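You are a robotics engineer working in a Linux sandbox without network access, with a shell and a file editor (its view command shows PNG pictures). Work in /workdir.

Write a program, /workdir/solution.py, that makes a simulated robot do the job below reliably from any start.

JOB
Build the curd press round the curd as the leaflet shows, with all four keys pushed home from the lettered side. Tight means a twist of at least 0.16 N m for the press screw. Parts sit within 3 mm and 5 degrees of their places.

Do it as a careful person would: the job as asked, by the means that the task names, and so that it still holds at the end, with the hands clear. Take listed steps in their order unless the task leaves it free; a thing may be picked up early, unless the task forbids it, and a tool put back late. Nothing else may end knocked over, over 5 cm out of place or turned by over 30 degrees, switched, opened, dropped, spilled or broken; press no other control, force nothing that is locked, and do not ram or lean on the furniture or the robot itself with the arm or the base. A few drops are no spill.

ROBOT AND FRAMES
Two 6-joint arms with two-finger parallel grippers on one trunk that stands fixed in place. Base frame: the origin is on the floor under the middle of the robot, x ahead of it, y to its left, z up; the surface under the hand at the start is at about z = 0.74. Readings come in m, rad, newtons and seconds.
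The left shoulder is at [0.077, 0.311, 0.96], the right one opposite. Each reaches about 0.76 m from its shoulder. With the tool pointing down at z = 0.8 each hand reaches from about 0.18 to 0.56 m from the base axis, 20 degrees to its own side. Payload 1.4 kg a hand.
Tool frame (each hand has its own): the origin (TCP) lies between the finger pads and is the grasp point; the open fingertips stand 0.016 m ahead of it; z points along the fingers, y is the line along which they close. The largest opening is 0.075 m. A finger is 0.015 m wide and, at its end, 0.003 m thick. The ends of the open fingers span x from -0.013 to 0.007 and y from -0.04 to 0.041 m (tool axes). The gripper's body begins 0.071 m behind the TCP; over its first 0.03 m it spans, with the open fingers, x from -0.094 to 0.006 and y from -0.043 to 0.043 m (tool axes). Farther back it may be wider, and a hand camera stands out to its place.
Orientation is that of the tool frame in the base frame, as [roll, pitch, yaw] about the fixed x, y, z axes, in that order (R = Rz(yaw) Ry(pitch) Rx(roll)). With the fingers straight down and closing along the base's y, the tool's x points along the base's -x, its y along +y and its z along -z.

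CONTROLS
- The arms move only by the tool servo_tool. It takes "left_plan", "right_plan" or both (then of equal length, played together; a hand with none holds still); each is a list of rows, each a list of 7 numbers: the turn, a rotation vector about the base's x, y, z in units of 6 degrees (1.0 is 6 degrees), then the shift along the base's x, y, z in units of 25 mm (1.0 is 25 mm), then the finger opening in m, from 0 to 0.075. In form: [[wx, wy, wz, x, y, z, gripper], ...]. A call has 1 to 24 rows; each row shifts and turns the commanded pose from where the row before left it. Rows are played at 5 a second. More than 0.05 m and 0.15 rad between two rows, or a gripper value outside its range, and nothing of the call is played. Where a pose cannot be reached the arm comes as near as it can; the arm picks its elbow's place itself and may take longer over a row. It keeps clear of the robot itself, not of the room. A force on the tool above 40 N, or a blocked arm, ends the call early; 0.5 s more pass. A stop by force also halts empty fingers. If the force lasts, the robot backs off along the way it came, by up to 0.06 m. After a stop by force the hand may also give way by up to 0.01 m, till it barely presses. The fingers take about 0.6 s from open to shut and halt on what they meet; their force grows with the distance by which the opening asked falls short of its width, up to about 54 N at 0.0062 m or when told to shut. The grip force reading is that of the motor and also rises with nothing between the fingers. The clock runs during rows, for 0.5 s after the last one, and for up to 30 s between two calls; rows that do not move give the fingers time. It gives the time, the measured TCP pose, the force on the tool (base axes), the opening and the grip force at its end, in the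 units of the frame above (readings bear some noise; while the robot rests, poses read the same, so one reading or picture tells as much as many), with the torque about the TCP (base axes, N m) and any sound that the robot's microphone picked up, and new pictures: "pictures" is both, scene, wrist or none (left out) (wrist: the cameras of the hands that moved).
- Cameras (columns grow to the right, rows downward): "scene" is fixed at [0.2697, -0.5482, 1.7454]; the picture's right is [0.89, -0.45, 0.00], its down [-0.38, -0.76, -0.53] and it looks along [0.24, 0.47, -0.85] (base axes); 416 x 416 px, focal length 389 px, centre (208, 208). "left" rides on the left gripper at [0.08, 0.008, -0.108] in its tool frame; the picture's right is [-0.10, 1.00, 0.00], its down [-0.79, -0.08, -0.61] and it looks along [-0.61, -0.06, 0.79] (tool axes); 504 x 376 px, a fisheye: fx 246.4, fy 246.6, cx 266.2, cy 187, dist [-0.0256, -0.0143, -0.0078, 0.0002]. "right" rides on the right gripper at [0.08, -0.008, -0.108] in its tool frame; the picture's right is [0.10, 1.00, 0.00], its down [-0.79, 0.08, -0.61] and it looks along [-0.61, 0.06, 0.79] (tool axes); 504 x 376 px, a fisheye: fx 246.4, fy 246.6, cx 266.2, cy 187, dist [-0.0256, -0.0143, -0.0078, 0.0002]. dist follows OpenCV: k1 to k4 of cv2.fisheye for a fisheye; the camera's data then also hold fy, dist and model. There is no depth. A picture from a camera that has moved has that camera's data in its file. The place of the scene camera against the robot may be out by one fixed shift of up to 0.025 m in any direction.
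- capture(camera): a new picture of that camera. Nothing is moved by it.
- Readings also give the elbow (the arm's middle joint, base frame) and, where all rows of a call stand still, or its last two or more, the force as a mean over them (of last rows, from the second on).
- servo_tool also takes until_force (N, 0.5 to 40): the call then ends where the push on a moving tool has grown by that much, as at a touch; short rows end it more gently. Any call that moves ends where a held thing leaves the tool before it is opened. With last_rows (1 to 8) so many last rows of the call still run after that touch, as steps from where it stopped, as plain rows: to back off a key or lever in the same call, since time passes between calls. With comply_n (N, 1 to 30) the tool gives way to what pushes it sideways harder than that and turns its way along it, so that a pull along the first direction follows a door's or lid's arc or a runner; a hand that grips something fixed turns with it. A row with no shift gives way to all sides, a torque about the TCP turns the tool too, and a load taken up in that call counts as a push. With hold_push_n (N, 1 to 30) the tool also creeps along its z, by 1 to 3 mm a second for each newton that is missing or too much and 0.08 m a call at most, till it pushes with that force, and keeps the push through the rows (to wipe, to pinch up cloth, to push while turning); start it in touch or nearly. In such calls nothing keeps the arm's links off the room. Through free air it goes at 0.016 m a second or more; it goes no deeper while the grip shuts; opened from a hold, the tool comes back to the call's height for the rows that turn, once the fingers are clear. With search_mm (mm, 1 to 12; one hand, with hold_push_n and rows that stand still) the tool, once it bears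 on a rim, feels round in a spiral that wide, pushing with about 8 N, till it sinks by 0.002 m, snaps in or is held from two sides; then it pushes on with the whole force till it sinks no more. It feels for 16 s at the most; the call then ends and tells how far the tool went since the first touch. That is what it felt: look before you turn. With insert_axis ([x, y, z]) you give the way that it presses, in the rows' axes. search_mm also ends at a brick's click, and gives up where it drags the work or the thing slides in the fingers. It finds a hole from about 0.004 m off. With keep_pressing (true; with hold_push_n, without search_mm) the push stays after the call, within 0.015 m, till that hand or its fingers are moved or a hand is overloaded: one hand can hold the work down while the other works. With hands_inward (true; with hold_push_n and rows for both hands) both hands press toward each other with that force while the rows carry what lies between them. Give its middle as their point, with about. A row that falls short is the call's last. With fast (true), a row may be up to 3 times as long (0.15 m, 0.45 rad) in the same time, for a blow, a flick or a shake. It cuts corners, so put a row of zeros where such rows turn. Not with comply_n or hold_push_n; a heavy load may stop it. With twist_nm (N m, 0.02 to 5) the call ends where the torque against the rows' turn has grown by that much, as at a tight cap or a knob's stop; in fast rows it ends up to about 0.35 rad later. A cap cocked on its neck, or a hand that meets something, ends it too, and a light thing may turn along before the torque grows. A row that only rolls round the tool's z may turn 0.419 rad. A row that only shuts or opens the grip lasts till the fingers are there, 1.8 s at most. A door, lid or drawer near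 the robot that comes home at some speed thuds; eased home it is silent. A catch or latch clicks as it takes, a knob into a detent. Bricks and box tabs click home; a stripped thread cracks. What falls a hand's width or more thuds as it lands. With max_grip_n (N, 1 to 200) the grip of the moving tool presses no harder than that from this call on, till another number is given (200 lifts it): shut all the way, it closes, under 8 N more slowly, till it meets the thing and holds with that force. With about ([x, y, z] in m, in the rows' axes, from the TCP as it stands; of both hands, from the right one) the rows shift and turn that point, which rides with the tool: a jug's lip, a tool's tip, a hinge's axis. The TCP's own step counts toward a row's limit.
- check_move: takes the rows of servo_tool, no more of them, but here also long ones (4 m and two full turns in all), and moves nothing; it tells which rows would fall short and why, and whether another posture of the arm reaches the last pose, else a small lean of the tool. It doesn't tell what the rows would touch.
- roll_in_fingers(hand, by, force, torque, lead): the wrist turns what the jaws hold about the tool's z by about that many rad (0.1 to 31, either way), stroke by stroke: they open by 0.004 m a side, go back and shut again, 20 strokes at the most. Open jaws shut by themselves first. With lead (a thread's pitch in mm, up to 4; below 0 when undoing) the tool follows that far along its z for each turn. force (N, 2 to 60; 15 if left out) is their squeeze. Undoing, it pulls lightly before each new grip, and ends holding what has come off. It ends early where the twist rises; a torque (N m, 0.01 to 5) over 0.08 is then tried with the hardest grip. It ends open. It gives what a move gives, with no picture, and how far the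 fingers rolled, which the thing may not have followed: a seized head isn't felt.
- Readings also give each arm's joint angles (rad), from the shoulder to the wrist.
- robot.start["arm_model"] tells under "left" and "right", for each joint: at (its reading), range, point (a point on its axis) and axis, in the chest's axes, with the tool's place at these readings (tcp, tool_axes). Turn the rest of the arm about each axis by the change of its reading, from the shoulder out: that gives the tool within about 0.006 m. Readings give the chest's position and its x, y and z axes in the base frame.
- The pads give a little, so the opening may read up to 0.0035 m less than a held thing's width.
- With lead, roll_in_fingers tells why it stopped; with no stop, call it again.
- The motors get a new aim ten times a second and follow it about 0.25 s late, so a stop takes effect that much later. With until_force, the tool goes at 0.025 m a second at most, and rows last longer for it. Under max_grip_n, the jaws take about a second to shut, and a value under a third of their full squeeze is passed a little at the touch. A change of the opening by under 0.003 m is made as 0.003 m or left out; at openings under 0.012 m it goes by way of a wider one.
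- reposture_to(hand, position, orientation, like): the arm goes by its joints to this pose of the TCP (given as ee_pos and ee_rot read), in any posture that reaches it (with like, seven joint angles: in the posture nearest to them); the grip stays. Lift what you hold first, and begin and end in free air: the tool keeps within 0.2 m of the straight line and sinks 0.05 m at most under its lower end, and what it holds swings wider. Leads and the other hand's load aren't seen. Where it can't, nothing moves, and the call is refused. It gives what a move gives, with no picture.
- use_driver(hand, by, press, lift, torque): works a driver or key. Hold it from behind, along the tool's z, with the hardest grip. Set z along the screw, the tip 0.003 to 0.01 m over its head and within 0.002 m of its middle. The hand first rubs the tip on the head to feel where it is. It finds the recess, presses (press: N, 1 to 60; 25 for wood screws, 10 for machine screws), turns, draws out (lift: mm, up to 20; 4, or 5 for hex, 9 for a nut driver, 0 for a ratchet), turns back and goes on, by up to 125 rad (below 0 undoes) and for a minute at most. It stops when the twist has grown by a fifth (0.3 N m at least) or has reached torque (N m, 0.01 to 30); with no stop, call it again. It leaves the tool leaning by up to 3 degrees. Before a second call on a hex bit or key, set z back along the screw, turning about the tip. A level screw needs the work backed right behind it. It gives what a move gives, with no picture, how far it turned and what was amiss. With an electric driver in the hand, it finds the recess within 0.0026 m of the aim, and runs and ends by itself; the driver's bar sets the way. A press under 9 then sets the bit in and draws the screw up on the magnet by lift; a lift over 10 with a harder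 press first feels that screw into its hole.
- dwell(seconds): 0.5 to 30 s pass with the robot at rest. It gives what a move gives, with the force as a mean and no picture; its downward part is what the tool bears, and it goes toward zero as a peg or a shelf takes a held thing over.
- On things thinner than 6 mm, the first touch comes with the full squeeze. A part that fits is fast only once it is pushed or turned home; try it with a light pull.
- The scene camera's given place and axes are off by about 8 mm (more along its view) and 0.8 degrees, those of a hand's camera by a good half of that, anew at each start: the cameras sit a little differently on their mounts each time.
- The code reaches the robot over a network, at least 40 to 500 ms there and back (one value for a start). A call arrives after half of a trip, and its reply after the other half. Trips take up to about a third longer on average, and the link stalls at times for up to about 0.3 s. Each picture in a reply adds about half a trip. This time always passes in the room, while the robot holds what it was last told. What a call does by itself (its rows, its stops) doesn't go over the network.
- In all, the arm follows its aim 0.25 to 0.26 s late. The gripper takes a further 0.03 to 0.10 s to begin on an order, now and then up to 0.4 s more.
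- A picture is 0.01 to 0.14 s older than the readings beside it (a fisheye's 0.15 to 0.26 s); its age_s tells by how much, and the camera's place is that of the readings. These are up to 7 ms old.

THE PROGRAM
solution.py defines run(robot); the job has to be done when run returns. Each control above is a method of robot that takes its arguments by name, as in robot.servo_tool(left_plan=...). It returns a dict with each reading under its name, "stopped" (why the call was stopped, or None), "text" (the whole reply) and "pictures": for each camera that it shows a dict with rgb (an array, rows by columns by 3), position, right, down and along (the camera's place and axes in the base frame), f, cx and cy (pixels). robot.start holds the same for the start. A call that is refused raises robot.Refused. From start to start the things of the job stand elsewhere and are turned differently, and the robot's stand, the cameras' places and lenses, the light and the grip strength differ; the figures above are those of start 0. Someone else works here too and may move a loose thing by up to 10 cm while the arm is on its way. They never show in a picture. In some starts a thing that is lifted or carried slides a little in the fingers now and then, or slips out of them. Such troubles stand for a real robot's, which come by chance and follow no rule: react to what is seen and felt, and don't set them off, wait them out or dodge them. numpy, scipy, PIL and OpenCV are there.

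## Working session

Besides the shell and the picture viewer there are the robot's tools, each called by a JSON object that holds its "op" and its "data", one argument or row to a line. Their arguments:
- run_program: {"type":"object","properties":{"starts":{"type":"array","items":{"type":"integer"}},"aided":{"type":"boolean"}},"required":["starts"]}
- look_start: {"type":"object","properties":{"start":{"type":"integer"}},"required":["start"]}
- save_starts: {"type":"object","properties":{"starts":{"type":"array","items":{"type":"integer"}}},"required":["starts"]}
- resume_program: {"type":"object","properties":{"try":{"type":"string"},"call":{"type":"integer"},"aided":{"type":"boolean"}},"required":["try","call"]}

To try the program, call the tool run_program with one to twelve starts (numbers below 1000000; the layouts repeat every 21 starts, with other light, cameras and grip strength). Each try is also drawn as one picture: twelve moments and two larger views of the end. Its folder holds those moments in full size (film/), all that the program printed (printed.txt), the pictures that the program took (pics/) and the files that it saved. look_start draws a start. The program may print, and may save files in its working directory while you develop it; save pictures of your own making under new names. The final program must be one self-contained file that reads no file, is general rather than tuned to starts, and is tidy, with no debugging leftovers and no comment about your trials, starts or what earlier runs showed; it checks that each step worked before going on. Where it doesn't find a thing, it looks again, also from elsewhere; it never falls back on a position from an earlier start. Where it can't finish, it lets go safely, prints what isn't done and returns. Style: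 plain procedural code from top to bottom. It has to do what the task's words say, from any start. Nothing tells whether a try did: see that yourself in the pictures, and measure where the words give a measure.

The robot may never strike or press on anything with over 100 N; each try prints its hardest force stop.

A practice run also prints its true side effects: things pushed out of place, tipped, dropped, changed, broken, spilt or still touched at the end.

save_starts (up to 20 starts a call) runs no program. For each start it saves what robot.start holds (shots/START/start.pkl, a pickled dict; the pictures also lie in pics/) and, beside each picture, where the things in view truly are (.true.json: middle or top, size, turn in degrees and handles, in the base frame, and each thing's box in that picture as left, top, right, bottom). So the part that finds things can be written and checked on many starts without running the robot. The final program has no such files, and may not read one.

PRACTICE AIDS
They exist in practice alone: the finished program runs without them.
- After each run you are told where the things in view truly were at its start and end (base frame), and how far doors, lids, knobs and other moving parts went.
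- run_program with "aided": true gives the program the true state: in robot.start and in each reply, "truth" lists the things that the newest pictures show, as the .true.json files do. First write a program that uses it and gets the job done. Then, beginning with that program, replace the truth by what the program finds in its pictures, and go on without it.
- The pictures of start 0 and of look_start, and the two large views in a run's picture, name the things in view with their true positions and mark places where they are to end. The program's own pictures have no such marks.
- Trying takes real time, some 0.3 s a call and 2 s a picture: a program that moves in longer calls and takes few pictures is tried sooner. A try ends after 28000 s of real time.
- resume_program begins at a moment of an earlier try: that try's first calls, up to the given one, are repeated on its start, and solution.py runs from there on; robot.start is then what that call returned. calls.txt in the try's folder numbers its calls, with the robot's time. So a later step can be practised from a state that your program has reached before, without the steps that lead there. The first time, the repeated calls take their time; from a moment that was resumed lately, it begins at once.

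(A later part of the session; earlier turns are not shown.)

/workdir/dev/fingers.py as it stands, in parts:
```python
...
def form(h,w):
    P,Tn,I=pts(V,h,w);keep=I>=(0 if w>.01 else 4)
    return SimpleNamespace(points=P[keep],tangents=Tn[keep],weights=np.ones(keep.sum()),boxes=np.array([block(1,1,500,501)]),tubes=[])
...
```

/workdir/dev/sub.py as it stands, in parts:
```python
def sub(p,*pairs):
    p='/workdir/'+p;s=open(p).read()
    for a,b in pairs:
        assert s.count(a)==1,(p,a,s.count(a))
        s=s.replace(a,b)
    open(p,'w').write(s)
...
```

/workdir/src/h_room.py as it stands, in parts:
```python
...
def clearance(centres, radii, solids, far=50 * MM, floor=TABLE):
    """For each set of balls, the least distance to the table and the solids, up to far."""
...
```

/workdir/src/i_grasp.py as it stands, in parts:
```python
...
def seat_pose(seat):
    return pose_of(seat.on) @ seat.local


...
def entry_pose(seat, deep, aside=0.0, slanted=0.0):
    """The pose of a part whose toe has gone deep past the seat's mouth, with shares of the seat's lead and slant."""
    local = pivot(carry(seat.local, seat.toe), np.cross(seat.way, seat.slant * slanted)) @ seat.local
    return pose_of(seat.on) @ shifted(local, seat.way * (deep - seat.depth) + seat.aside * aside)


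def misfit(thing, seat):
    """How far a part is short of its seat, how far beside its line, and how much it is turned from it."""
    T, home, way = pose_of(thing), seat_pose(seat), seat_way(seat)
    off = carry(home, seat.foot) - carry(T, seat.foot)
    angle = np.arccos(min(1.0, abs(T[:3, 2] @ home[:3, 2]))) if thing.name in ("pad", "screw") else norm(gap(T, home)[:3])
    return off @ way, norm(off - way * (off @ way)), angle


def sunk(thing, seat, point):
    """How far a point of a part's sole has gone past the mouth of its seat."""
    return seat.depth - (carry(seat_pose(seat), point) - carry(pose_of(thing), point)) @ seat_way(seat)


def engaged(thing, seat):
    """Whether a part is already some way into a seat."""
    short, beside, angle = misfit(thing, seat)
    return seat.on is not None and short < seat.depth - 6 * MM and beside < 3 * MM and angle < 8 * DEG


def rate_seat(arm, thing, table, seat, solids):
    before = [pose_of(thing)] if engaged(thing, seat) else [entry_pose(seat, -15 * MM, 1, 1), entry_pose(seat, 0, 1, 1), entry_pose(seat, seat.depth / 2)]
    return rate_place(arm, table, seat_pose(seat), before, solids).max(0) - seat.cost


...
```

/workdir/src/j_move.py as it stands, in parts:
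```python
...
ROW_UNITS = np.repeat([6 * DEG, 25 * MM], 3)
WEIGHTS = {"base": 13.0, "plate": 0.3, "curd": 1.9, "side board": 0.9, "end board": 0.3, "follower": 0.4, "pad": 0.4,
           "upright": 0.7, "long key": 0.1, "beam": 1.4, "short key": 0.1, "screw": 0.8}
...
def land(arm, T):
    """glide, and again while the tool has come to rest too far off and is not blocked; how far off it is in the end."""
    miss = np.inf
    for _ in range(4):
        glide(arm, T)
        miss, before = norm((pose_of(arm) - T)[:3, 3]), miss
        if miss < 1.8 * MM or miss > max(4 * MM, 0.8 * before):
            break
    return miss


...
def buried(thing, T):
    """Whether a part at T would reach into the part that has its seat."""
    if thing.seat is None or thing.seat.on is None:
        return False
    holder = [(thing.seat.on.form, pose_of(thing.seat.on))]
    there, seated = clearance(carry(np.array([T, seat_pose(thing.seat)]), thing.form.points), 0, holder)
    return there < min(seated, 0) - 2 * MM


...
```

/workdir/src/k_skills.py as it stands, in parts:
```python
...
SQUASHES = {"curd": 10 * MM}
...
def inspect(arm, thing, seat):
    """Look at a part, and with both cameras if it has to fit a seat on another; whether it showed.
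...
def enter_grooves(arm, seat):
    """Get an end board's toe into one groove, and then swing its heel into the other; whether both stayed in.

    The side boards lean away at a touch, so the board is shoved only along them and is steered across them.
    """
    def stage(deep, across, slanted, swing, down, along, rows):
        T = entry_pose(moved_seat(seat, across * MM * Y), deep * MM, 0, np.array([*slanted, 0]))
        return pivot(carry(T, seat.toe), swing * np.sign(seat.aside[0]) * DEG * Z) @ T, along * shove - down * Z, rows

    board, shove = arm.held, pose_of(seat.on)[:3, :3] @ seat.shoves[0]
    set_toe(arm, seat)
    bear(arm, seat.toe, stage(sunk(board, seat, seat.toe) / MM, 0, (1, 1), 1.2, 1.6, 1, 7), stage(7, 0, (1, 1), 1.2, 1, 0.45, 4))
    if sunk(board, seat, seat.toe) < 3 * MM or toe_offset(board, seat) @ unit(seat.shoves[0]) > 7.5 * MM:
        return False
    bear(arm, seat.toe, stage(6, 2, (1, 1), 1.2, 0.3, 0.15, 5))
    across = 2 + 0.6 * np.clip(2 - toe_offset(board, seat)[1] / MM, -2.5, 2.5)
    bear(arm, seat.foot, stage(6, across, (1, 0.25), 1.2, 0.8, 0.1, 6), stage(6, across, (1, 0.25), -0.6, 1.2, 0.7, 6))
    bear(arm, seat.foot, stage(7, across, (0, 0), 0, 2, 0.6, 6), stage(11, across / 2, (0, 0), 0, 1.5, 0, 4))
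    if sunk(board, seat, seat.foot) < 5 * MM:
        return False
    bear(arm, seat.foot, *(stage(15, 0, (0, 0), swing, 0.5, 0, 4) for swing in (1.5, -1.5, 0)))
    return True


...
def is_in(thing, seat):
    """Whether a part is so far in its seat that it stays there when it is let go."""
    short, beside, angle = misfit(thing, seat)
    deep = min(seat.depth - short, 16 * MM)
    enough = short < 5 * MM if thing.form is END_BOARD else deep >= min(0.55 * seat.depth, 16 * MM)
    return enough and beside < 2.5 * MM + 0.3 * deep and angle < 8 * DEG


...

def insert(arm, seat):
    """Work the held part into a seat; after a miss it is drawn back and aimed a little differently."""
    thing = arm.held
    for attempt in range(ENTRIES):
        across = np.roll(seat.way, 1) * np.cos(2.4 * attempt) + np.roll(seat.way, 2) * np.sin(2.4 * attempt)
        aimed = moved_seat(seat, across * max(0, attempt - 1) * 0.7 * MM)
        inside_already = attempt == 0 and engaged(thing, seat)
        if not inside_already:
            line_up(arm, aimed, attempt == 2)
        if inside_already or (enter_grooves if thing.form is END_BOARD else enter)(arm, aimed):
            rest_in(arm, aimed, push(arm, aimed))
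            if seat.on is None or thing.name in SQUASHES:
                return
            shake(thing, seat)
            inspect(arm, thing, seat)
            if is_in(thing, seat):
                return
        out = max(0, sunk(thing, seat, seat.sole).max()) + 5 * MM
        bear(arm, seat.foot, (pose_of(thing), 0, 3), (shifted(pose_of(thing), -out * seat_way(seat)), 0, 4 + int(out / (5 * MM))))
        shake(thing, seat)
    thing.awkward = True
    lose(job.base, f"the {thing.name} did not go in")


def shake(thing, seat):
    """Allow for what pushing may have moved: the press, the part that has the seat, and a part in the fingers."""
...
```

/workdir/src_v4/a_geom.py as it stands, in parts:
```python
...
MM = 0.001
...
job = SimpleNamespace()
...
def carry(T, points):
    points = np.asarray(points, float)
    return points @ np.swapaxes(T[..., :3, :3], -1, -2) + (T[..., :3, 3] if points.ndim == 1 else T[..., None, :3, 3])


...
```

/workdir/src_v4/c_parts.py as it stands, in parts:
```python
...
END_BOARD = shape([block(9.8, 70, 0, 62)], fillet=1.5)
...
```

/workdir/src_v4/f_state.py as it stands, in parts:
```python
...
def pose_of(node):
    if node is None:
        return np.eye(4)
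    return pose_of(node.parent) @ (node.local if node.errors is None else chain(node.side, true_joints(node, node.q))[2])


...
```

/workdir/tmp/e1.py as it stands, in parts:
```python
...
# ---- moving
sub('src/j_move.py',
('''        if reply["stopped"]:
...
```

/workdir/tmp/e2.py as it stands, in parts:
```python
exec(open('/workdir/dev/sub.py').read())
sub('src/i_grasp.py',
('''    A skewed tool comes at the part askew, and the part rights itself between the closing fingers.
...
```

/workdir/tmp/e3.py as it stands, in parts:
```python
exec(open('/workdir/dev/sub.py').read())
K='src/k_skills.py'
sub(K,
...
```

```bash
cd /workdir && cat > tmp/e4.py <<'E'
exec(open('/workdir/dev/sub.py').read())
sub('src/j_move.py',('"base": 13.0','"base": 9.5'),
('''        if miss < 1.8 * MM or miss > max(4 * MM, 0.8 * before):''','''        if miss < 1.8 * MM or (miss > 0.8 * before and before > 4 * MM):'''),
('''    """Whether a part at T would reach into the part that has its seat."""''','''    """Whether a part at T would reach farther into the press than it does in its seat."""'''),
('''    holder = [(thing.seat.on.form, pose_of(thing.seat.on))]
    there, seated = clearance(carry(np.array([T, seat_pose(thing.seat)]), thing.form.points), 0, holder)
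''','''    press = [(part.form, pose_of(part)) for part in (job.base, *job.built)]
    there, seated = clearance(carry(np.array([T, seat_pose(thing.seat)]), thing.form.points), 0, press)
'''))
sub('src/i_grasp.py',('''    before = [pose_of(thing)] if engaged(thing, seat) else [entry_pose(seat, -15 * MM, 1, 1), entry_pose(seat, 0, 1, 1), entry_pose(seat, seat.depth / 2)]
''','''    entry = [entry_pose(seat, -15 * MM, 1, 1), entry_pose(seat, 0, 1, 1), entry_pose(seat, 0), entry_pose(seat, seat.depth / 2)]
    before = [pose_of(thing)] if engaged(thing, seat) else entry
'''))
sub('src/k_skills.py',
('''    if sunk(board, seat, seat.toe) < 3 * MM or''','''    if sunk(board, seat, seat.toe) < 1.5 * MM or'''),
('''stage(6, across, (1, 0.25), 1.2, 0.8, 0.1, 6), stage(6, across, (1, 0.25), -0.6, 1.2, 0.7, 6))''','''stage(6, across, (1, 0.25), 1.2, 0.5, 0.1, 6), stage(6, across, (1, 0.25), -0.6, 0.8, 0.45, 6))'''),
('''stage(7, across, (0, 0), 0, 2, 0.6, 6), stage(11, across / 2, (0, 0), 0, 1.5, 0, 4))''','''stage(7, across, (0, 0), 0, 1.2, 0.45, 6), stage(13, 0.5, (0, 0), 0, 0.3, 0, 4))'''),
('''stage(15, 0, (0, 0), swing, 0.5, 0, 4)''','''stage(15, -0.5, (0, 0), swing, 0, 0, 4)'''),
('''(enter_grooves if thing.form is END_BOARD else enter)''','''(enter_grooves if thing.form is END_BOARD and seat.on else enter)'''),
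('''            if seat.on is None or thing.name in SQUASHES:
                return
            shake(thing, seat)
            inspect(arm, thing, seat)
            if is_in(thing, seat):
                return
''','''            if seat.on is None or holds(arm, seat, attempt):
                return
'''),
('''def insert(arm, seat):''','''def holds(arm, seat, attempt):
    """Whether the held part may be let go; the curd, which nothing guides, has to have come down near enough to its place."""
    thing = arm.held
    if thing.name in SQUASHES:
        return misfit(thing, seat)[1] < (1.3 + 0.6 * attempt) * MM
    shake(thing, seat)
    inspect(arm, thing, seat)
    return is_in(thing, seat)


def insert(arm, seat):'''))
E
python3 tmp/e4.py && dev/mk.sh && echo '{"tries":6,"states":true}' > dev/cfg.json && ONLY="end board,curd" timeout 500 python3 dev/fake.py 10 16 3 | cut -c1-200; df -h /workdir | tail -1
```

```text
2653 solution.py
10 cuL0.0 enL0.3 enL1.0 winf | 168s 65c 40p cpu27
16 cuL0.0 enL0.3 enL0.3 | 165s 66c 40p cpu21
3 cuL0.0 enL0.4 enL0.9 | 173s 68c 40p cpu20
/dev/vda        252G  7.7G   74G  10% /
```

```bash
cd /workdir && cat dev/cfg.json && ls runs | tail -8 && wc -l src/*.py solution.py && df -h . | tail -1
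```

```text
{"tries":6,"states":true}
021_start2
021_start8
021_start9
022_start10
022_start12
022_start13
022_start15
022_start16
   184 src/a_geom.py
   112 src/b_shapes.py
    64 src/c_parts.py
   230 src/d_vision.py
    25 src/e_hand.py
   220 src/f_state.py
   287 src/g_find.py
   143 src/h_room.py
   266 src/i_grasp.py
   276 src/j_move.py
   405 src/k_skills.py
   105 src/l_screw.py
   166 src/m_job.py
  2653 solution.py
  5136 total
/dev/vda        252G  7.7G   74G  10% /
```

{"op": "run_program", "data": {
  "starts": [2,10,12,13,14,15,16,17,18,3,6,11],
  "aided": true
}}

```text
start 2: the program ran to its end; ended at 1717 s after 684 calls; force stops 0; side effects: none; picture: runs/023_start2/film.png
truly, at the start (base frame, m): press base middle [0.47, -0.054, 0.762], turned 27.0 degrees; drain plate middle [0.49, 0.343, 0.755], turned -95.0 degrees; curd block middle [0.366, 0.372, 0.77], turned 23.0 degrees; grooved board middle [0.61, 0.312, 0.787], turned -95.0 degrees; end board middle [0.596, 0.157, 0.781], turned -95.0 degrees; press upright middle [0.556, -0.371, 0.763], turned 98.0 degrees; grooved board middle [0.555, 0.317, 0.787], turned -95.0 degrees; end board middle [0.541, 0.162, 0.781], turned -95.0 degrees; press upright middle [0.504, -0.363, 0.763], turned 98.0 degrees; long key middle [0.443, -0.273, 0.758], turned -99.0 degrees; long key middle [0.435, -0.323, 0.758], turned -99.0 degrees; short key middle [0.404, -0.368, 0.758], turned -99.0 degrees; short key middle [0.396, -0.418, 0.758], turned -99.0 degrees; press follower middle [0.4, 0.127, 0.765], turned -25.0 degrees; thrust pad middle [0.634, 0.106, 0.749], turned 20.0 degrees; press beam middle [0.606, -0.416, 0.761], turned -99.0 degrees
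truly, at the end (base frame, m): press base middle [0.419, -0.018, 0.762], turned -14.0 degrees; grooved board middle [0.428, 0.019, 0.81], turned 166.0 degrees; end board middle [0.371, -0.005, 0.816], turned -104.0 degrees; press upright middle [0.323, 0.006, 0.841], turned -14.0 degrees; grooved board middle [0.41, -0.054, 0.81], turned -14.0 degrees; end board middle [0.468, -0.03, 0.816], turned -105.0 degrees; press upright middle [0.516, -0.043, 0.841], turned -14.0 degrees; long key middle [0.314, -0.024, 0.766], turned -15.0 degrees; long key middle [0.508, -0.075, 0.766], turned -15.0 degrees; short key middle [0.32, -0.003, 0.911], turned -14.0 degrees; short key middle [0.514, -0.053, 0.911], turned -15.0 degrees; press follower middle [0.419, -0.017, 0.848], turned 165.0 degrees; thrust pad middle [0.419, -0.017, 0.866], turned 42.0 degrees; press beam middle [0.419, -0.018, 0.896], turned -14.0 degrees; press screw middle [0.389, -0.163, 0.752], turned 0.0 degrees; frame parts board middle [0.496, -0.399, 0.755], turned -99.0 degrees
[682] The press is not finished: the screw could not be put in its place. Not in place: screw. The screw is not tightened.
ba29 pl50 cu41 si46 si50 en72 en87 fo63 pa142 up196 up74 lo100 lo91 be75 sh100 sh98 sc328 calls 684 t 1717 real 6719

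start 10: the program ran to its end; ended at 2265 s after 915 calls; force stops 0; side effects: none; picture: runs/023_start10/film.png
truly, at the start (base frame, m): press base middle [0.501, -0.039, 0.762], turned -15.0 degrees; drain plate middle [0.437, 0.379, 0.755], turned -74.0 degrees; curd block middle [0.328, 0.368, 0.767], turned -95.0 degrees; grooved board middle [0.59, 0.35, 0.787], turned -90.0 degrees; end board middle [0.59, 0.195, 0.781], turned -90.0 degrees; press upright middle [0.534, -0.295, 0.763], turned 96.0 degrees; grooved board middle [0.535, 0.35, 0.787], turned -90.0 degrees; end board middle [0.535, 0.195, 0.781], turned -90.0 degrees; press upright middle [0.482, -0.292, 0.763], turned 96.0 degrees; long key middle [0.411, -0.21, 0.758], turned -93.0 degrees; long key middle [0.409, -0.26, 0.758], turned -93.0 degrees; short key middle [0.383, -0.308, 0.758], turned -93.0 degrees; short key middle [0.381, -0.358, 0.758], turned -93.0 degrees; press follower middle [0.645, 0.149, 0.761], turned 95.0 degrees; thrust pad middle [0.394, 0.174, 0.759], turned -148.0 degrees; press beam middle [0.589, -0.334, 0.761], turned -93.0 degrees
truly, at the end (base frame, m): press base middle [0.426, -0.001, 0.762], turned -14.0 degrees; grooved board middle [0.435, 0.036, 0.81], turned 166.0 degrees; end board middle [0.378, 0.012, 0.816], turned -104.0 degrees; press upright middle [0.33, 0.023, 0.841], turned -14.0 degrees; grooved board middle [0.417, -0.037, 0.81], turned -14.0 degrees; end board middle [0.475, -0.013, 0.816], turned -104.0 degrees; press upright middle [0.524, -0.025, 0.841], turned -14.0 degrees; long key middle [0.322, -0.008, 0.766], turned -15.0 degrees; long key middle [0.516, -0.057, 0.766], turned -14.0 degrees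; short key middle [0.327, 0.013, 0.911], turned -14.0 degrees; short key middle [0.521, -0.037, 0.911], turned -15.0 degrees; press follower middle [0.426, -0.001, 0.848], turned 166.0 degrees; thrust pad middle [0.426, -0.001, 0.866], turned -72.0 degrees; press beam middle [0.427, -0.001, 0.896], turned -14.0 degrees; press screw middle [0.427, -0.001, 0.909], turned -56.0 degrees; frame parts board middle [0.478, -0.328, 0.755], turned -93.0 degrees
ba35 pl48 cu206 si63 si50 en206 en71 fo88 pa67 up78 up82 lo112 lo98 be89 sh101 sh99 sc265 calls 915 t 2265 real 8217

start 12: the program ran to its end; ended at 2445 s after 954 calls; force stops 0; side effects: none; picture: runs/023_start12/film.png
truly, at the start (base frame, m): press base middle [0.523, 0.059, 0.762], turned -165.0 degrees; drain plate middle [0.408, 0.432, 0.755], turned -96.0 degrees; curd block middle [0.281, 0.44, 0.77], turned 13.0 degrees; grooved board middle [0.528, 0.399, 0.787], turned -96.0 degrees; end board middle [0.511, 0.245, 0.781], turned -96.0 degrees; press upright middle [0.478, -0.256, 0.763], turned 109.0 degrees; grooved board middle [0.473, 0.405, 0.787], turned -96.0 degrees; end board middle [0.457, 0.251, 0.781], turned -96.0 degrees; press upright middle [0.426, -0.258, 0.763], turned 109.0 degrees; long key middle [0.348, -0.182, 0.758], turned -88.0 degrees; long key middle [0.35, -0.232, 0.758], turned -88.0 degrees; short key middle [0.329, -0.283, 0.758], turned -88.0 degrees; short key middle [0.331, -0.333, 0.758], turned -88.0 degrees; press follower middle [0.311, 0.333, 0.765], turned -117.0 degrees; thrust pad middle [0.566, 0.193, 0.749], turned 85.0 degrees; press beam middle [0.536, -0.29, 0.761], turned -88.0 degrees
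truly, at the end (base frame, m): press base middle [0.422, 0.002, 0.762], turned -15.0 degrees; grooved board middle [0.432, 0.039, 0.81], turned 165.0 degrees; end board middle [0.374, 0.016, 0.816], turned 75.0 degrees; press upright middle [0.326, 0.028, 0.841], turned -15.0 degrees; grooved board middle [0.412, -0.034, 0.81], turned -15.0 degrees; end board middle [0.471, -0.01, 0.816], turned 75.0 degrees; press upright middle [0.519, -0.024, 0.841], turned -15.0 degrees; long key middle [0.317, -0.003, 0.766], turned -15.0 degrees; long key middle [0.51, -0.055, 0.766], turned -15.0 degrees; short key middle [0.516, -0.034, 0.911], turned -15.0 degrees; short key middle [0.323, 0.018, 0.911], turned -15.0 degrees; press follower middle [0.422, 0.004, 0.848], turned -15.0 degrees; thrust pad middle [0.421, 0.003, 0.866], turned -6.0 degrees; press beam middle [0.422, 0.002, 0.896], turned 165.0 degrees; press screw middle [0.422, 0.002, 0.909], turned 177.0 degrees; mould parts board middle [0.411, 0.346, 0.752], turned -96.0 degrees
ba96 pl50 cu39 si51 si49 en81 en148 fo178 pa221 up287 up72 lo102 lo98 be80 sh136 sh92 sc161 sh28 calls 954 t 2445 real 8478

start 13: the program ran to its end; ended at 2063 s after 781 calls; force stops 0; side effects: none; picture: runs/023_start13/film.png
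truly, at the start (base frame, m): press base middle [0.522, 0.031, 0.762], turned 103.0 degrees; drain plate middle [0.418, 0.42, 0.755], turned -90.0 degrees; curd block middle [0.319, 0.465, 0.77], turned -104.0 degrees; grooved board middle [0.54, 0.4, 0.787], turned -90.0 degrees; end board middle [0.54, 0.245, 0.781], turned -90.0 degrees; press upright middle [0.485, -0.239, 0.763], turned 104.0 degrees; grooved board middle [0.485, 0.4, 0.787], turned -90.0 degrees; end board middle [0.485, 0.245, 0.781], turned -90.0 degrees; press upright middle [0.433, -0.239, 0.763], turned 104.0 degrees; long key middle [0.358, -0.16, 0.758], turned -90.0 degrees; long key middle [0.358, -0.21, 0.758], turned -90.0 degrees; short key middle [0.335, -0.26, 0.758], turned -90.0 degrees; short key middle [0.335, -0.31, 0.758], turned -90.0 degrees; press follower middle [0.411, 0.272, 0.765], turned 127.0 degrees; thrust pad middle [0.328, 0.211, 0.759], turned -152.0 degrees; press beam middle [0.542, -0.275, 0.761], turned -90.0 degrees
truly, at the end (base frame, m): press base middle [0.415, -0.002, 0.762], turned -15.0 degrees; grooved board middle [0.424, 0.034, 0.81], turned 165.0 degrees; end board middle [0.366, 0.012, 0.816], turned -105.0 degrees; press upright middle [0.318, 0.023, 0.841], turned -16.0 degrees; grooved board middle [0.405, -0.038, 0.81], turned -15.0 degrees; end board middle [0.463, -0.014, 0.816], turned -105.0 degrees; press upright middle [0.512, -0.028, 0.841], turned -15.0 degrees; long key middle [0.31, -0.008, 0.766], turned -15.0 degrees; long key middle [0.503, -0.059, 0.766], turned -15.0 degrees; short key middle [0.509, -0.038, 0.911], turned -16.0 degrees; short key middle [0.315, 0.013, 0.911], turned -16.0 degrees; press follower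 middle [0.413, -0.002, 0.848], turned -15.0 degrees; thrust pad middle [0.413, -0.001, 0.866], turned -166.0 degrees; press beam middle [0.415, -0.002, 0.896], turned -15.0 degrees; press screw middle [0.415, -0.002, 0.909], turned 160.0 degrees; mould parts board middle [0.43, 0.335, 0.752], turned -90.0 degrees
ba41 pl56 cu46 si58 si63 en98 en85 fo68 pa71 up155 up75 lo98 lo103 be71 sh141 sh101 sc134 sh38 calls 781 t 2063 real 7445

start 14: the program ran to its end; ended at 1981 s after 661 calls; force stops 0; side effects: none; picture: runs/023_start14/film.png
truly, at the start (base frame, m): press base middle [0.476, 0.005, 0.762], turned 168.0 degrees; drain plate middle [0.446, 0.418, 0.755], turned -77.0 degrees; curd block middle [0.361, 0.459, 0.77], turned -87.0 degrees; grooved board middle [0.576, 0.413, 0.787], turned -86.0 degrees; end board middle [0.587, 0.258, 0.781], turned -86.0 degrees; press upright middle [0.535, -0.239, 0.763], turned 98.0 degrees; grooved board middle [0.521, 0.409, 0.787], turned -86.0 degrees; end board middle [0.532, 0.254, 0.781], turned -86.0 degrees; press upright middle [0.483, -0.239, 0.763], turned 98.0 degrees; long key middle [0.408, -0.16, 0.758], turned -90.0 degrees; long key middle [0.408, -0.21, 0.758], turned -90.0 degrees; short key middle [0.385, -0.26, 0.758], turned -90.0 degrees; short key middle [0.385, -0.31, 0.758], turned -90.0 degrees; press follower middle [0.439, 0.288, 0.765], turned 75.0 degrees; thrust pad middle [0.631, 0.353, 0.749], turned 101.0 degrees; press beam middle [0.624, -0.373, 0.76], turned 95.0 degrees
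truly, at the end (base frame, m): press base middle [0.436, -0.034, 0.762], turned 13.0 degrees; grooved board middle [0.427, 0.003, 0.81], turned -167.0 degrees; end board middle [0.387, -0.046, 0.816], turned -77.0 degrees; press upright middle [0.338, -0.056, 0.841], turned 13.0 degrees; grooved board middle [0.444, -0.071, 0.81], turned 13.0 degrees; end board middle [0.484, -0.024, 0.816], turned -78.0 degrees; press upright middle [0.533, -0.012, 0.841], turned 13.0 degrees; long key middle [0.346, -0.089, 0.766], turned 13.0 degrees; long key middle [0.54, -0.045, 0.766], turned 13.0 degrees; short key middle [0.535, -0.022, 0.911], turned 14.0 degrees; short key middle [0.34, -0.066, 0.911], turned 11.0 degrees; press follower middle [0.434, -0.035, 0.848], turned 13.0 degrees; thrust pad middle [0.435, -0.035, 0.866], turned -48.0 degrees; press beam middle [0.435, -0.034, 0.896], turned -167.0 degrees; press screw middle [0.435, -0.034, 0.921], turned -14.0 degrees; mould parts board middle [0.472, 0.341, 0.752], turned -86.0 degrees
[659] The press is not finished: the screw could not be put in its place. Not in place: screw. The screw is not tightened.
ba94 pl67 cu50 si64 si56 en93 en74 fo65 pa151 up89 up80 lo100 lo99 be84 sh95 sh107 sc524 calls 661 t 1981 real 7293

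start 15: the program ran to its end; ended at 1845 s after 818 calls; force stops 0; side effects: none; picture: runs/023_start15/film.png
truly, at the start (base frame, m): press base middle [0.509, -0.06, 0.762], turned 6.0 degrees; drain plate middle [0.462, 0.383, 0.755], turned -88.0 degrees; curd block middle [0.357, 0.401, 0.77], turned -85.0 degrees; grooved board middle [0.584, 0.367, 0.787], turned -88.0 degrees; end board middle [0.589, 0.212, 0.781], turned -88.0 degrees; press upright middle [0.522, -0.3, 0.763], turned 111.0 degrees; grooved board middle [0.529, 0.365, 0.787], turned -88.0 degrees; end board middle [0.534, 0.21, 0.781], turned -88.0 degrees; press upright middle [0.471, -0.309, 0.763], turned 111.0 degrees; long key middle [0.384, -0.243, 0.758], turned -80.0 degrees; long key middle [0.392, -0.293, 0.758], turned -80.0 degrees; short key middle [0.378, -0.346, 0.758], turned -80.0 degrees; short key middle [0.386, -0.395, 0.758], turned -80.0 degrees; press follower middle [0.463, 0.217, 0.765], turned -43.0 degrees; thrust pad middle [0.384, 0.297, 0.759], turned -106.0 degrees; press beam middle [0.584, -0.326, 0.761], turned -80.0 degrees
truly, at the end (base frame, m): press base middle [0.418, 0.012, 0.762], turned -13.0 degrees; grooved board middle [0.426, 0.049, 0.81], turned 167.0 degrees; end board middle [0.369, 0.024, 0.816], turned 77.0 degrees; press upright middle [0.321, 0.035, 0.841], turned -13.0 degrees; grooved board middle [0.409, -0.024, 0.81], turned -13.0 degrees; end board middle [0.467, 0.001, 0.816], turned -103.0 degrees; press upright middle [0.515, -0.011, 0.841], turned -13.0 degrees; long key middle [0.314, 0.004, 0.766], turned -13.0 degrees; long key middle [0.508, -0.042, 0.766], turned -13.0 degrees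; short key middle [0.512, -0.022, 0.911], turned -14.0 degrees; short key middle [0.318, 0.025, 0.911], turned -15.0 degrees; press follower middle [0.417, 0.013, 0.848], turned -14.0 degrees; thrust pad middle [0.418, 0.013, 0.866], turned -120.0 degrees; press beam middle [0.418, 0.012, 0.896], turned -13.0 degrees; press screw middle [0.418, 0.012, 0.909], turned 165.0 degrees; frame parts board middle [0.474, -0.345, 0.755], turned -80.0 degrees
ba35 pl89 cu61 si64 si48 en68 en106 fo65 pa58 up131 up72 lo91 lo86 be68 sh91 sh93 sc73 sh22 sh27 calls 818 t 1845 real 7213

start 16: the program ran to its end; ended at 1851 s after 799 calls; force stops 0; side effects: none; picture: runs/023_start16/film.png
truly, at the start (base frame, m): press base middle [0.474, -0.01, 0.762], turned -89.0 degrees; drain plate middle [0.3, 0.26, 0.755], turned 156.0 degrees; curd block middle [0.322, 0.405, 0.77], turned 74.0 degrees; grooved board middle [0.539, 0.358, 0.787], turned -89.0 degrees; end board middle [0.542, 0.203, 0.781], turned -89.0 degrees; press upright middle [0.473, -0.272, 0.763], turned 102.0 degrees; grooved board middle [0.484, 0.357, 0.787], turned -89.0 degrees; end board middle [0.487, 0.202, 0.781], turned -89.0 degrees; press upright middle [0.421, -0.273, 0.763], turned 102.0 degrees; long key middle [0.344, -0.196, 0.758], turned -89.0 degrees; long key middle [0.346, -0.246, 0.758], turned -89.0 degrees; short key middle [0.324, -0.296, 0.758], turned -89.0 degrees; short key middle [0.325, -0.346, 0.758], turned -89.0 degrees; press follower middle [0.419, 0.251, 0.765], turned -89.0 degrees; thrust pad middle [0.412, 0.172, 0.759], turned -167.0 degrees; press beam middle [0.557, -0.353, 0.761], turned -99.0 degrees
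truly, at the end (base frame, m): press base middle [0.422, -0.009, 0.762], turned -15.0 degrees; grooved board middle [0.432, 0.028, 0.81], turned 165.0 degrees; end board middle [0.373, 0.005, 0.816], turned -105.0 degrees; press upright middle [0.325, 0.018, 0.841], turned -16.0 degrees; grooved board middle [0.411, -0.045, 0.81], turned -15.0 degrees; end board middle [0.47, -0.021, 0.816], turned -106.0 degrees; press upright middle [0.518, -0.035, 0.841], turned -15.0 degrees; long key middle [0.317, -0.013, 0.766], turned -15.0 degrees; long key middle [0.51, -0.067, 0.766], turned -15.0 degrees; short key middle [0.515, -0.048, 0.911], turned -16.0 degrees; short key middle [0.322, 0.004, 0.911], turned -13.0 degrees; press follower middle [0.421, -0.008, 0.848], turned 164.0 degrees; thrust pad middle [0.422, -0.008, 0.866], turned 178.0 degrees; press beam middle [0.422, -0.009, 0.896], turned 165.0 degrees; press screw middle [0.422, -0.009, 0.909], turned 119.0 degrees; frame parts board middle [0.421, -0.309, 0.755], turned -88.0 degrees
ba32 ba30 pl45 cu62 si52 si47 en75 en71 fo100 pa55 up73 up70 lo130 lo130 be72 sh130 sh91 sc72 calls 799 t 1851 real 7314

start 17: the program ran to its end; ended at 2126 s after 812 calls; force stops 0; side effects: none; picture: runs/023_start17/film.png
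truly, at the start (base frame, m): press base middle [0.497, -0.082, 0.762], turned -29.0 degrees; drain plate middle [0.453, 0.371, 0.755], turned -85.0 degrees; curd block middle [0.366, 0.359, 0.77], turned 6.0 degrees; grooved board middle [0.609, 0.3, 0.787], turned -88.0 degrees; end board middle [0.614, 0.145, 0.781], turned -88.0 degrees; press upright middle [0.54, -0.362, 0.763], turned 89.0 degrees; grooved board middle [0.554, 0.298, 0.787], turned -88.0 degrees; end board middle [0.559, 0.143, 0.781], turned -88.0 degrees; press upright middle [0.488, -0.36, 0.763], turned 89.0 degrees; long key middle [0.416, -0.279, 0.758], turned -92.0 degrees; long key middle [0.414, -0.329, 0.758], turned -92.0 degrees; short key middle [0.39, -0.378, 0.758], turned -92.0 degrees; short key middle [0.388, -0.428, 0.758], turned -92.0 degrees; press follower middle [0.49, 0.191, 0.765], turned -88.0 degrees; thrust pad middle [0.402, 0.108, 0.759], turned -8.0 degrees; press beam middle [0.536, -0.504, 0.761], turned 171.0 degrees
truly, at the end (base frame, m): press base middle [0.43, -0.014, 0.762], turned -13.0 degrees; grooved board middle [0.438, 0.023, 0.81], turned 167.0 degrees; end board middle [0.38, -0.002, 0.816], turned -103.0 degrees; press upright middle [0.332, 0.009, 0.841], turned -15.0 degrees; grooved board middle [0.42, -0.051, 0.81], turned -13.0 degrees; end board middle [0.478, -0.025, 0.816], turned -104.0 degrees; press upright middle [0.527, -0.037, 0.841], turned -13.0 degrees; long key middle [0.325, -0.022, 0.766], turned -13.0 degrees; long key middle [0.519, -0.069, 0.766], turned -13.0 degrees; short key middle [0.329, -0.001, 0.911], turned -15.0 degrees; short key middle [0.524, -0.048, 0.911], turned -14.0 degrees; press follower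 middle [0.428, -0.014, 0.848], turned -13.0 degrees; thrust pad middle [0.428, -0.014, 0.866], turned 166.0 degrees; press beam middle [0.429, -0.014, 0.896], turned 167.0 degrees; press screw middle [0.429, -0.014, 0.909], turned -13.0 degrees; frame parts board middle [0.484, -0.396, 0.755], turned -92.0 degrees
ba39 pl52 cu40 si62 si65 en76 en83 fo65 pa99 up128 up152 lo126 lo108 be76 sh110 sh105 sc233 calls 812 t 2126 real 7803

start 18: the program ran to its end; ended at 506 s after 217 calls; force stops 0; side effects: none; picture: runs/023_start18/film.png
truly, at the start (base frame, m): press base middle [0.516, 0.077, 0.762], turned 37.0 degrees; drain plate middle [0.507, 0.465, 0.755], turned -90.0 degrees; curd block middle [0.381, 0.36, 0.77], turned -78.0 degrees; grooved board middle [0.629, 0.445, 0.787], turned -90.0 degrees; end board middle [0.629, 0.29, 0.781], turned -90.0 degrees; press upright middle [0.58, -0.215, 0.763], turned 97.0 degrees; grooved board middle [0.574, 0.445, 0.787], turned -90.0 degrees; end board middle [0.574, 0.29, 0.781], turned -90.0 degrees; press upright middle [0.528, -0.209, 0.763], turned 97.0 degrees; long key middle [0.463, -0.122, 0.758], turned -97.0 degrees; long key middle [0.457, -0.172, 0.758], turned -97.0 degrees; short key middle [0.428, -0.219, 0.758], turned -97.0 degrees; short key middle [0.423, -0.268, 0.758], turned -97.0 degrees; press follower middle [0.48, 0.338, 0.765], turned -3.0 degrees; thrust pad middle [0.52, 0.255, 0.759], turned -10.0 degrees; press beam middle [0.632, -0.258, 0.761], turned -97.0 degrees
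truly, at the end (base frame, m): press base middle [0.411, 0.026, 0.76], turned -15.0 degrees; drain plate middle [0.41, 0.026, 0.785], turned 165.0 degrees; curd block middle [0.409, 0.027, 0.811], turned 165.0 degrees; grooved board middle [0.403, 0.435, 0.757], turned -113.0 degrees; end board middle [0.611, 0.293, 0.781], turned -98.0 degrees; press upright middle [0.58, -0.215, 0.763], turned 97.0 degrees; grooved board middle [0.4, -0.01, 0.808], turned -15.0 degrees; end board middle [0.557, 0.3, 0.781], turned -98.0 degrees; press upright middle [0.528, -0.209, 0.763], turned 97.0 degrees; long key middle [0.463, -0.122, 0.758], turned -97.0 degrees; long key middle [0.457, -0.172, 0.758], turned -97.0 degrees; short key middle [0.428, -0.219, 0.758], turned -97.0 degrees; short key middle [0.423, -0.268, 0.758], turned -97.0 degrees; press follower middle [0.473, 0.362, 0.765], turned -13.0 degrees; thrust pad middle [0.499, 0.274, 0.759], turned -18.0 degrees; press beam middle [0.632, -0.258, 0.761], turned -97.0 degrees
[215] The press is not finished: the side board could not be put in its place. Not in place: side board, end board, end board, follower, pad, long key, long key, short key, short key, upright, upright, beam, screw. The screw is not tightened.
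ba35 pl51 cu34 si49 si268 calls 217 t 506 real 1813

start 3: the program ran to its end; ended at 2258 s after 870 calls; force stops 0; side effects: none; picture: runs/023_start3/film.png
truly, at the start (base frame, m): press base middle [0.533, 0.044, 0.762], turned 18.0 degrees; drain plate middle [0.468, 0.42, 0.755], turned -90.0 degrees; curd block middle [0.328, 0.397, 0.767], turned -85.0 degrees; grooved board middle [0.59, 0.4, 0.787], turned -90.0 degrees; end board middle [0.59, 0.245, 0.781], turned -90.0 degrees; press upright middle [0.551, -0.288, 0.763], turned 90.0 degrees; grooved board middle [0.535, 0.4, 0.787], turned -90.0 degrees; end board middle [0.535, 0.245, 0.781], turned -90.0 degrees; press upright middle [0.5, -0.282, 0.763], turned 90.0 degrees; long key middle [0.435, -0.194, 0.758], turned -97.0 degrees; long key middle [0.429, -0.243, 0.758], turned -97.0 degrees; short key middle [0.4, -0.29, 0.758], turned -97.0 degrees; short key middle [0.394, -0.34, 0.758], turned -97.0 degrees; press follower middle [0.451, 0.193, 0.765], turned 180.0 degrees; thrust pad middle [0.65, 0.291, 0.749], turned -91.0 degrees; press beam middle [0.603, -0.331, 0.761], turned -97.0 degrees
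truly, at the end (base frame, m): press base middle [0.415, 0.017, 0.762], turned -19.0 degrees; grooved board middle [0.427, 0.053, 0.81], turned 161.0 degrees; end board middle [0.367, 0.033, 0.816], turned -109.0 degrees; press upright middle [0.321, 0.05, 0.841], turned -19.0 degrees; grooved board middle [0.403, -0.018, 0.81], turned -19.0 degrees; end board middle [0.462, 0.001, 0.816], turned -109.0 degrees; press upright middle [0.51, -0.015, 0.841], turned -19.0 degrees; long key middle [0.31, 0.019, 0.766], turned -19.0 degrees; long key middle [0.499, -0.046, 0.766], turned -19.0 degrees; short key middle [0.317, 0.04, 0.911], turned -20.0 degrees; short key middle [0.506, -0.026, 0.911], turned -20.0 degrees; press follower middle [0.415, 0.016, 0.848], turned -19.0 degrees; thrust pad middle [0.415, 0.016, 0.866], turned 36.0 degrees; press beam middle [0.415, 0.018, 0.896], turned 161.0 degrees; press screw middle [0.415, 0.018, 0.909], turned 74.0 degrees; frame parts board middle [0.493, -0.317, 0.755], turned -97.0 degrees
ba41 pl52 cu178 si62 si53 en70 en89 fo74 pa255 up84 up78 lo100 lo95 be92 sh101 sh94 sc177 sh27 sh36 calls 870 t 2258 real 8232

start 6: the program ran to its end; ended at 2260 s after 814 calls; force stops 0; side effects: none; picture: runs/023_start6/film.png
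truly, at the start (base frame, m): press base middle [0.572, -0.02, 0.762], turned 7.0 degrees; drain plate middle [0.481, 0.382, 0.755], turned 85.0 degrees; curd block middle [0.365, 0.367, 0.77], turned -144.0 degrees; grooved board middle [0.59, 0.3, 0.787], turned -90.0 degrees; end board middle [0.59, 0.145, 0.781], turned -90.0 degrees; press upright middle [0.551, -0.371, 0.763], turned 93.0 degrees; grooved board middle [0.535, 0.3, 0.787], turned -90.0 degrees; end board middle [0.535, 0.145, 0.781], turned -90.0 degrees; press upright middle [0.499, -0.366, 0.763], turned 93.0 degrees; long key middle [0.432, -0.28, 0.758], turned -96.0 degrees; long key middle [0.427, -0.329, 0.758], turned -96.0 degrees; short key middle [0.399, -0.377, 0.758], turned -96.0 degrees; short key middle [0.394, -0.427, 0.758], turned -96.0 degrees; press follower middle [0.438, 0.113, 0.765], turned -7.0 degrees; press beam middle [0.604, -0.413, 0.761], turned -96.0 degrees; press screw middle [0.38, -0.504, 0.782], turned 44.0 degrees
truly, at the end (base frame, m): press base middle [0.415, -0.023, 0.762], turned -15.0 degrees; grooved board middle [0.424, 0.013, 0.81], turned 165.0 degrees; end board middle [0.366, -0.01, 0.816], turned -104.0 degrees; press upright middle [0.318, 0.002, 0.841], turned -15.0 degrees; grooved board middle [0.405, -0.059, 0.81], turned -15.0 degrees; end board middle [0.463, -0.035, 0.816], turned -105.0 degrees; press upright middle [0.512, -0.049, 0.841], turned -15.0 degrees; long key middle [0.31, -0.029, 0.766], turned -15.0 degrees; long key middle [0.503, -0.08, 0.766], turned -15.0 degrees; short key middle [0.315, -0.009, 0.911], turned -17.0 degrees; short key middle [0.508, -0.059, 0.911], turned -16.0 degrees; press follower middle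 [0.414, -0.023, 0.848], turned 165.0 degrees; thrust pad middle [0.414, -0.022, 0.866], turned 61.0 degrees; press beam middle [0.414, -0.024, 0.896], turned -15.0 degrees; press screw middle [0.414, -0.024, 0.92], turned -149.0 degrees; frame parts board middle [0.492, -0.401, 0.755], turned -96.0 degrees
[812] The press is not finished: the short key could not be put in its place. Not in place: short key. The screw is not tightened.
ba29 pl57 cu57 si62 si55 en78 en125 fo92 pa139 up83 up346 lo105 lo108 be80 sh102 sh100 sc78 sh447 calls 814 t 2260 real 7987

start 11: the program ran to its end; ended at 1988 s after 837 calls; force stops 0; side effects: cp key3 on the floor; picture: runs/023_start11/film.png
truly, at the start (base frame, m): press base middle [0.433, -0.081, 0.762], turned -164.0 degrees; drain plate middle [0.468, 0.32, 0.755], turned -90.0 degrees; curd block middle [0.346, 0.393, 0.768], turned 107.0 degrees; grooved board middle [0.59, 0.3, 0.787], turned -90.0 degrees; end board middle [0.59, 0.145, 0.781], turned -90.0 degrees; press upright middle [0.536, -0.36, 0.763], turned 86.0 degrees; grooved board middle [0.535, 0.3, 0.787], turned -90.0 degrees; end board middle [0.535, 0.145, 0.781], turned -90.0 degrees; press upright middle [0.486, -0.347, 0.763], turned 86.0 degrees; long key middle [0.432, -0.253, 0.758], turned -104.0 degrees; long key middle [0.42, -0.301, 0.758], turned -104.0 degrees; short key middle [0.385, -0.344, 0.758], turned -104.0 degrees; short key middle [0.373, -0.392, 0.758], turned -104.0 degrees; press follower middle [0.468, 0.195, 0.765], turned -90.0 degrees; thrust pad middle [0.641, 0.271, 0.749], turned 92.0 degrees; press beam middle [0.582, -0.409, 0.761], turned -104.0 degrees
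truly, at the end (base frame, m): press base middle [0.42, -0.014, 0.762], turned -17.0 degrees; grooved board middle [0.43, 0.022, 0.81], turned 163.0 degrees; end board middle [0.371, 0.001, 0.816], turned -107.0 degrees; press upright middle [0.323, 0.014, 0.841], turned -17.0 degrees; grooved board middle [0.408, -0.05, 0.81], turned -16.0 degrees; end board middle [0.467, -0.027, 0.816], turned -107.0 degrees; press upright middle [0.515, -0.042, 0.841], turned -16.0 degrees; long key middle [0.314, -0.016, 0.766], turned -17.0 degrees; long key middle [0.506, -0.074, 0.766], turned -16.0 degrees; short key middle [0.397, -0.341, 0.008], turned -117.0 degrees; short key middle [0.32, 0.005, 0.911], turned -106.0 degrees; press follower middle [0.418, -0.012, 0.848], turned 163.0 degrees; thrust pad middle [0.419, -0.012, 0.866], turned -54.0 degrees; press beam middle [0.419, -0.014, 0.896], turned 163.0 degrees; press screw middle [0.419, -0.014, 0.909], turned 29.0 degrees; frame parts board middle [0.474, -0.382, 0.755], turned -104.0 degrees
ba40 pl49 cu49 si50 si59 en94 en70 fo56 pa122 up83 up71 lo120 lo86 be70 sh93 sh90 sc82 sh148 calls 837 t 1988 real 7250
```

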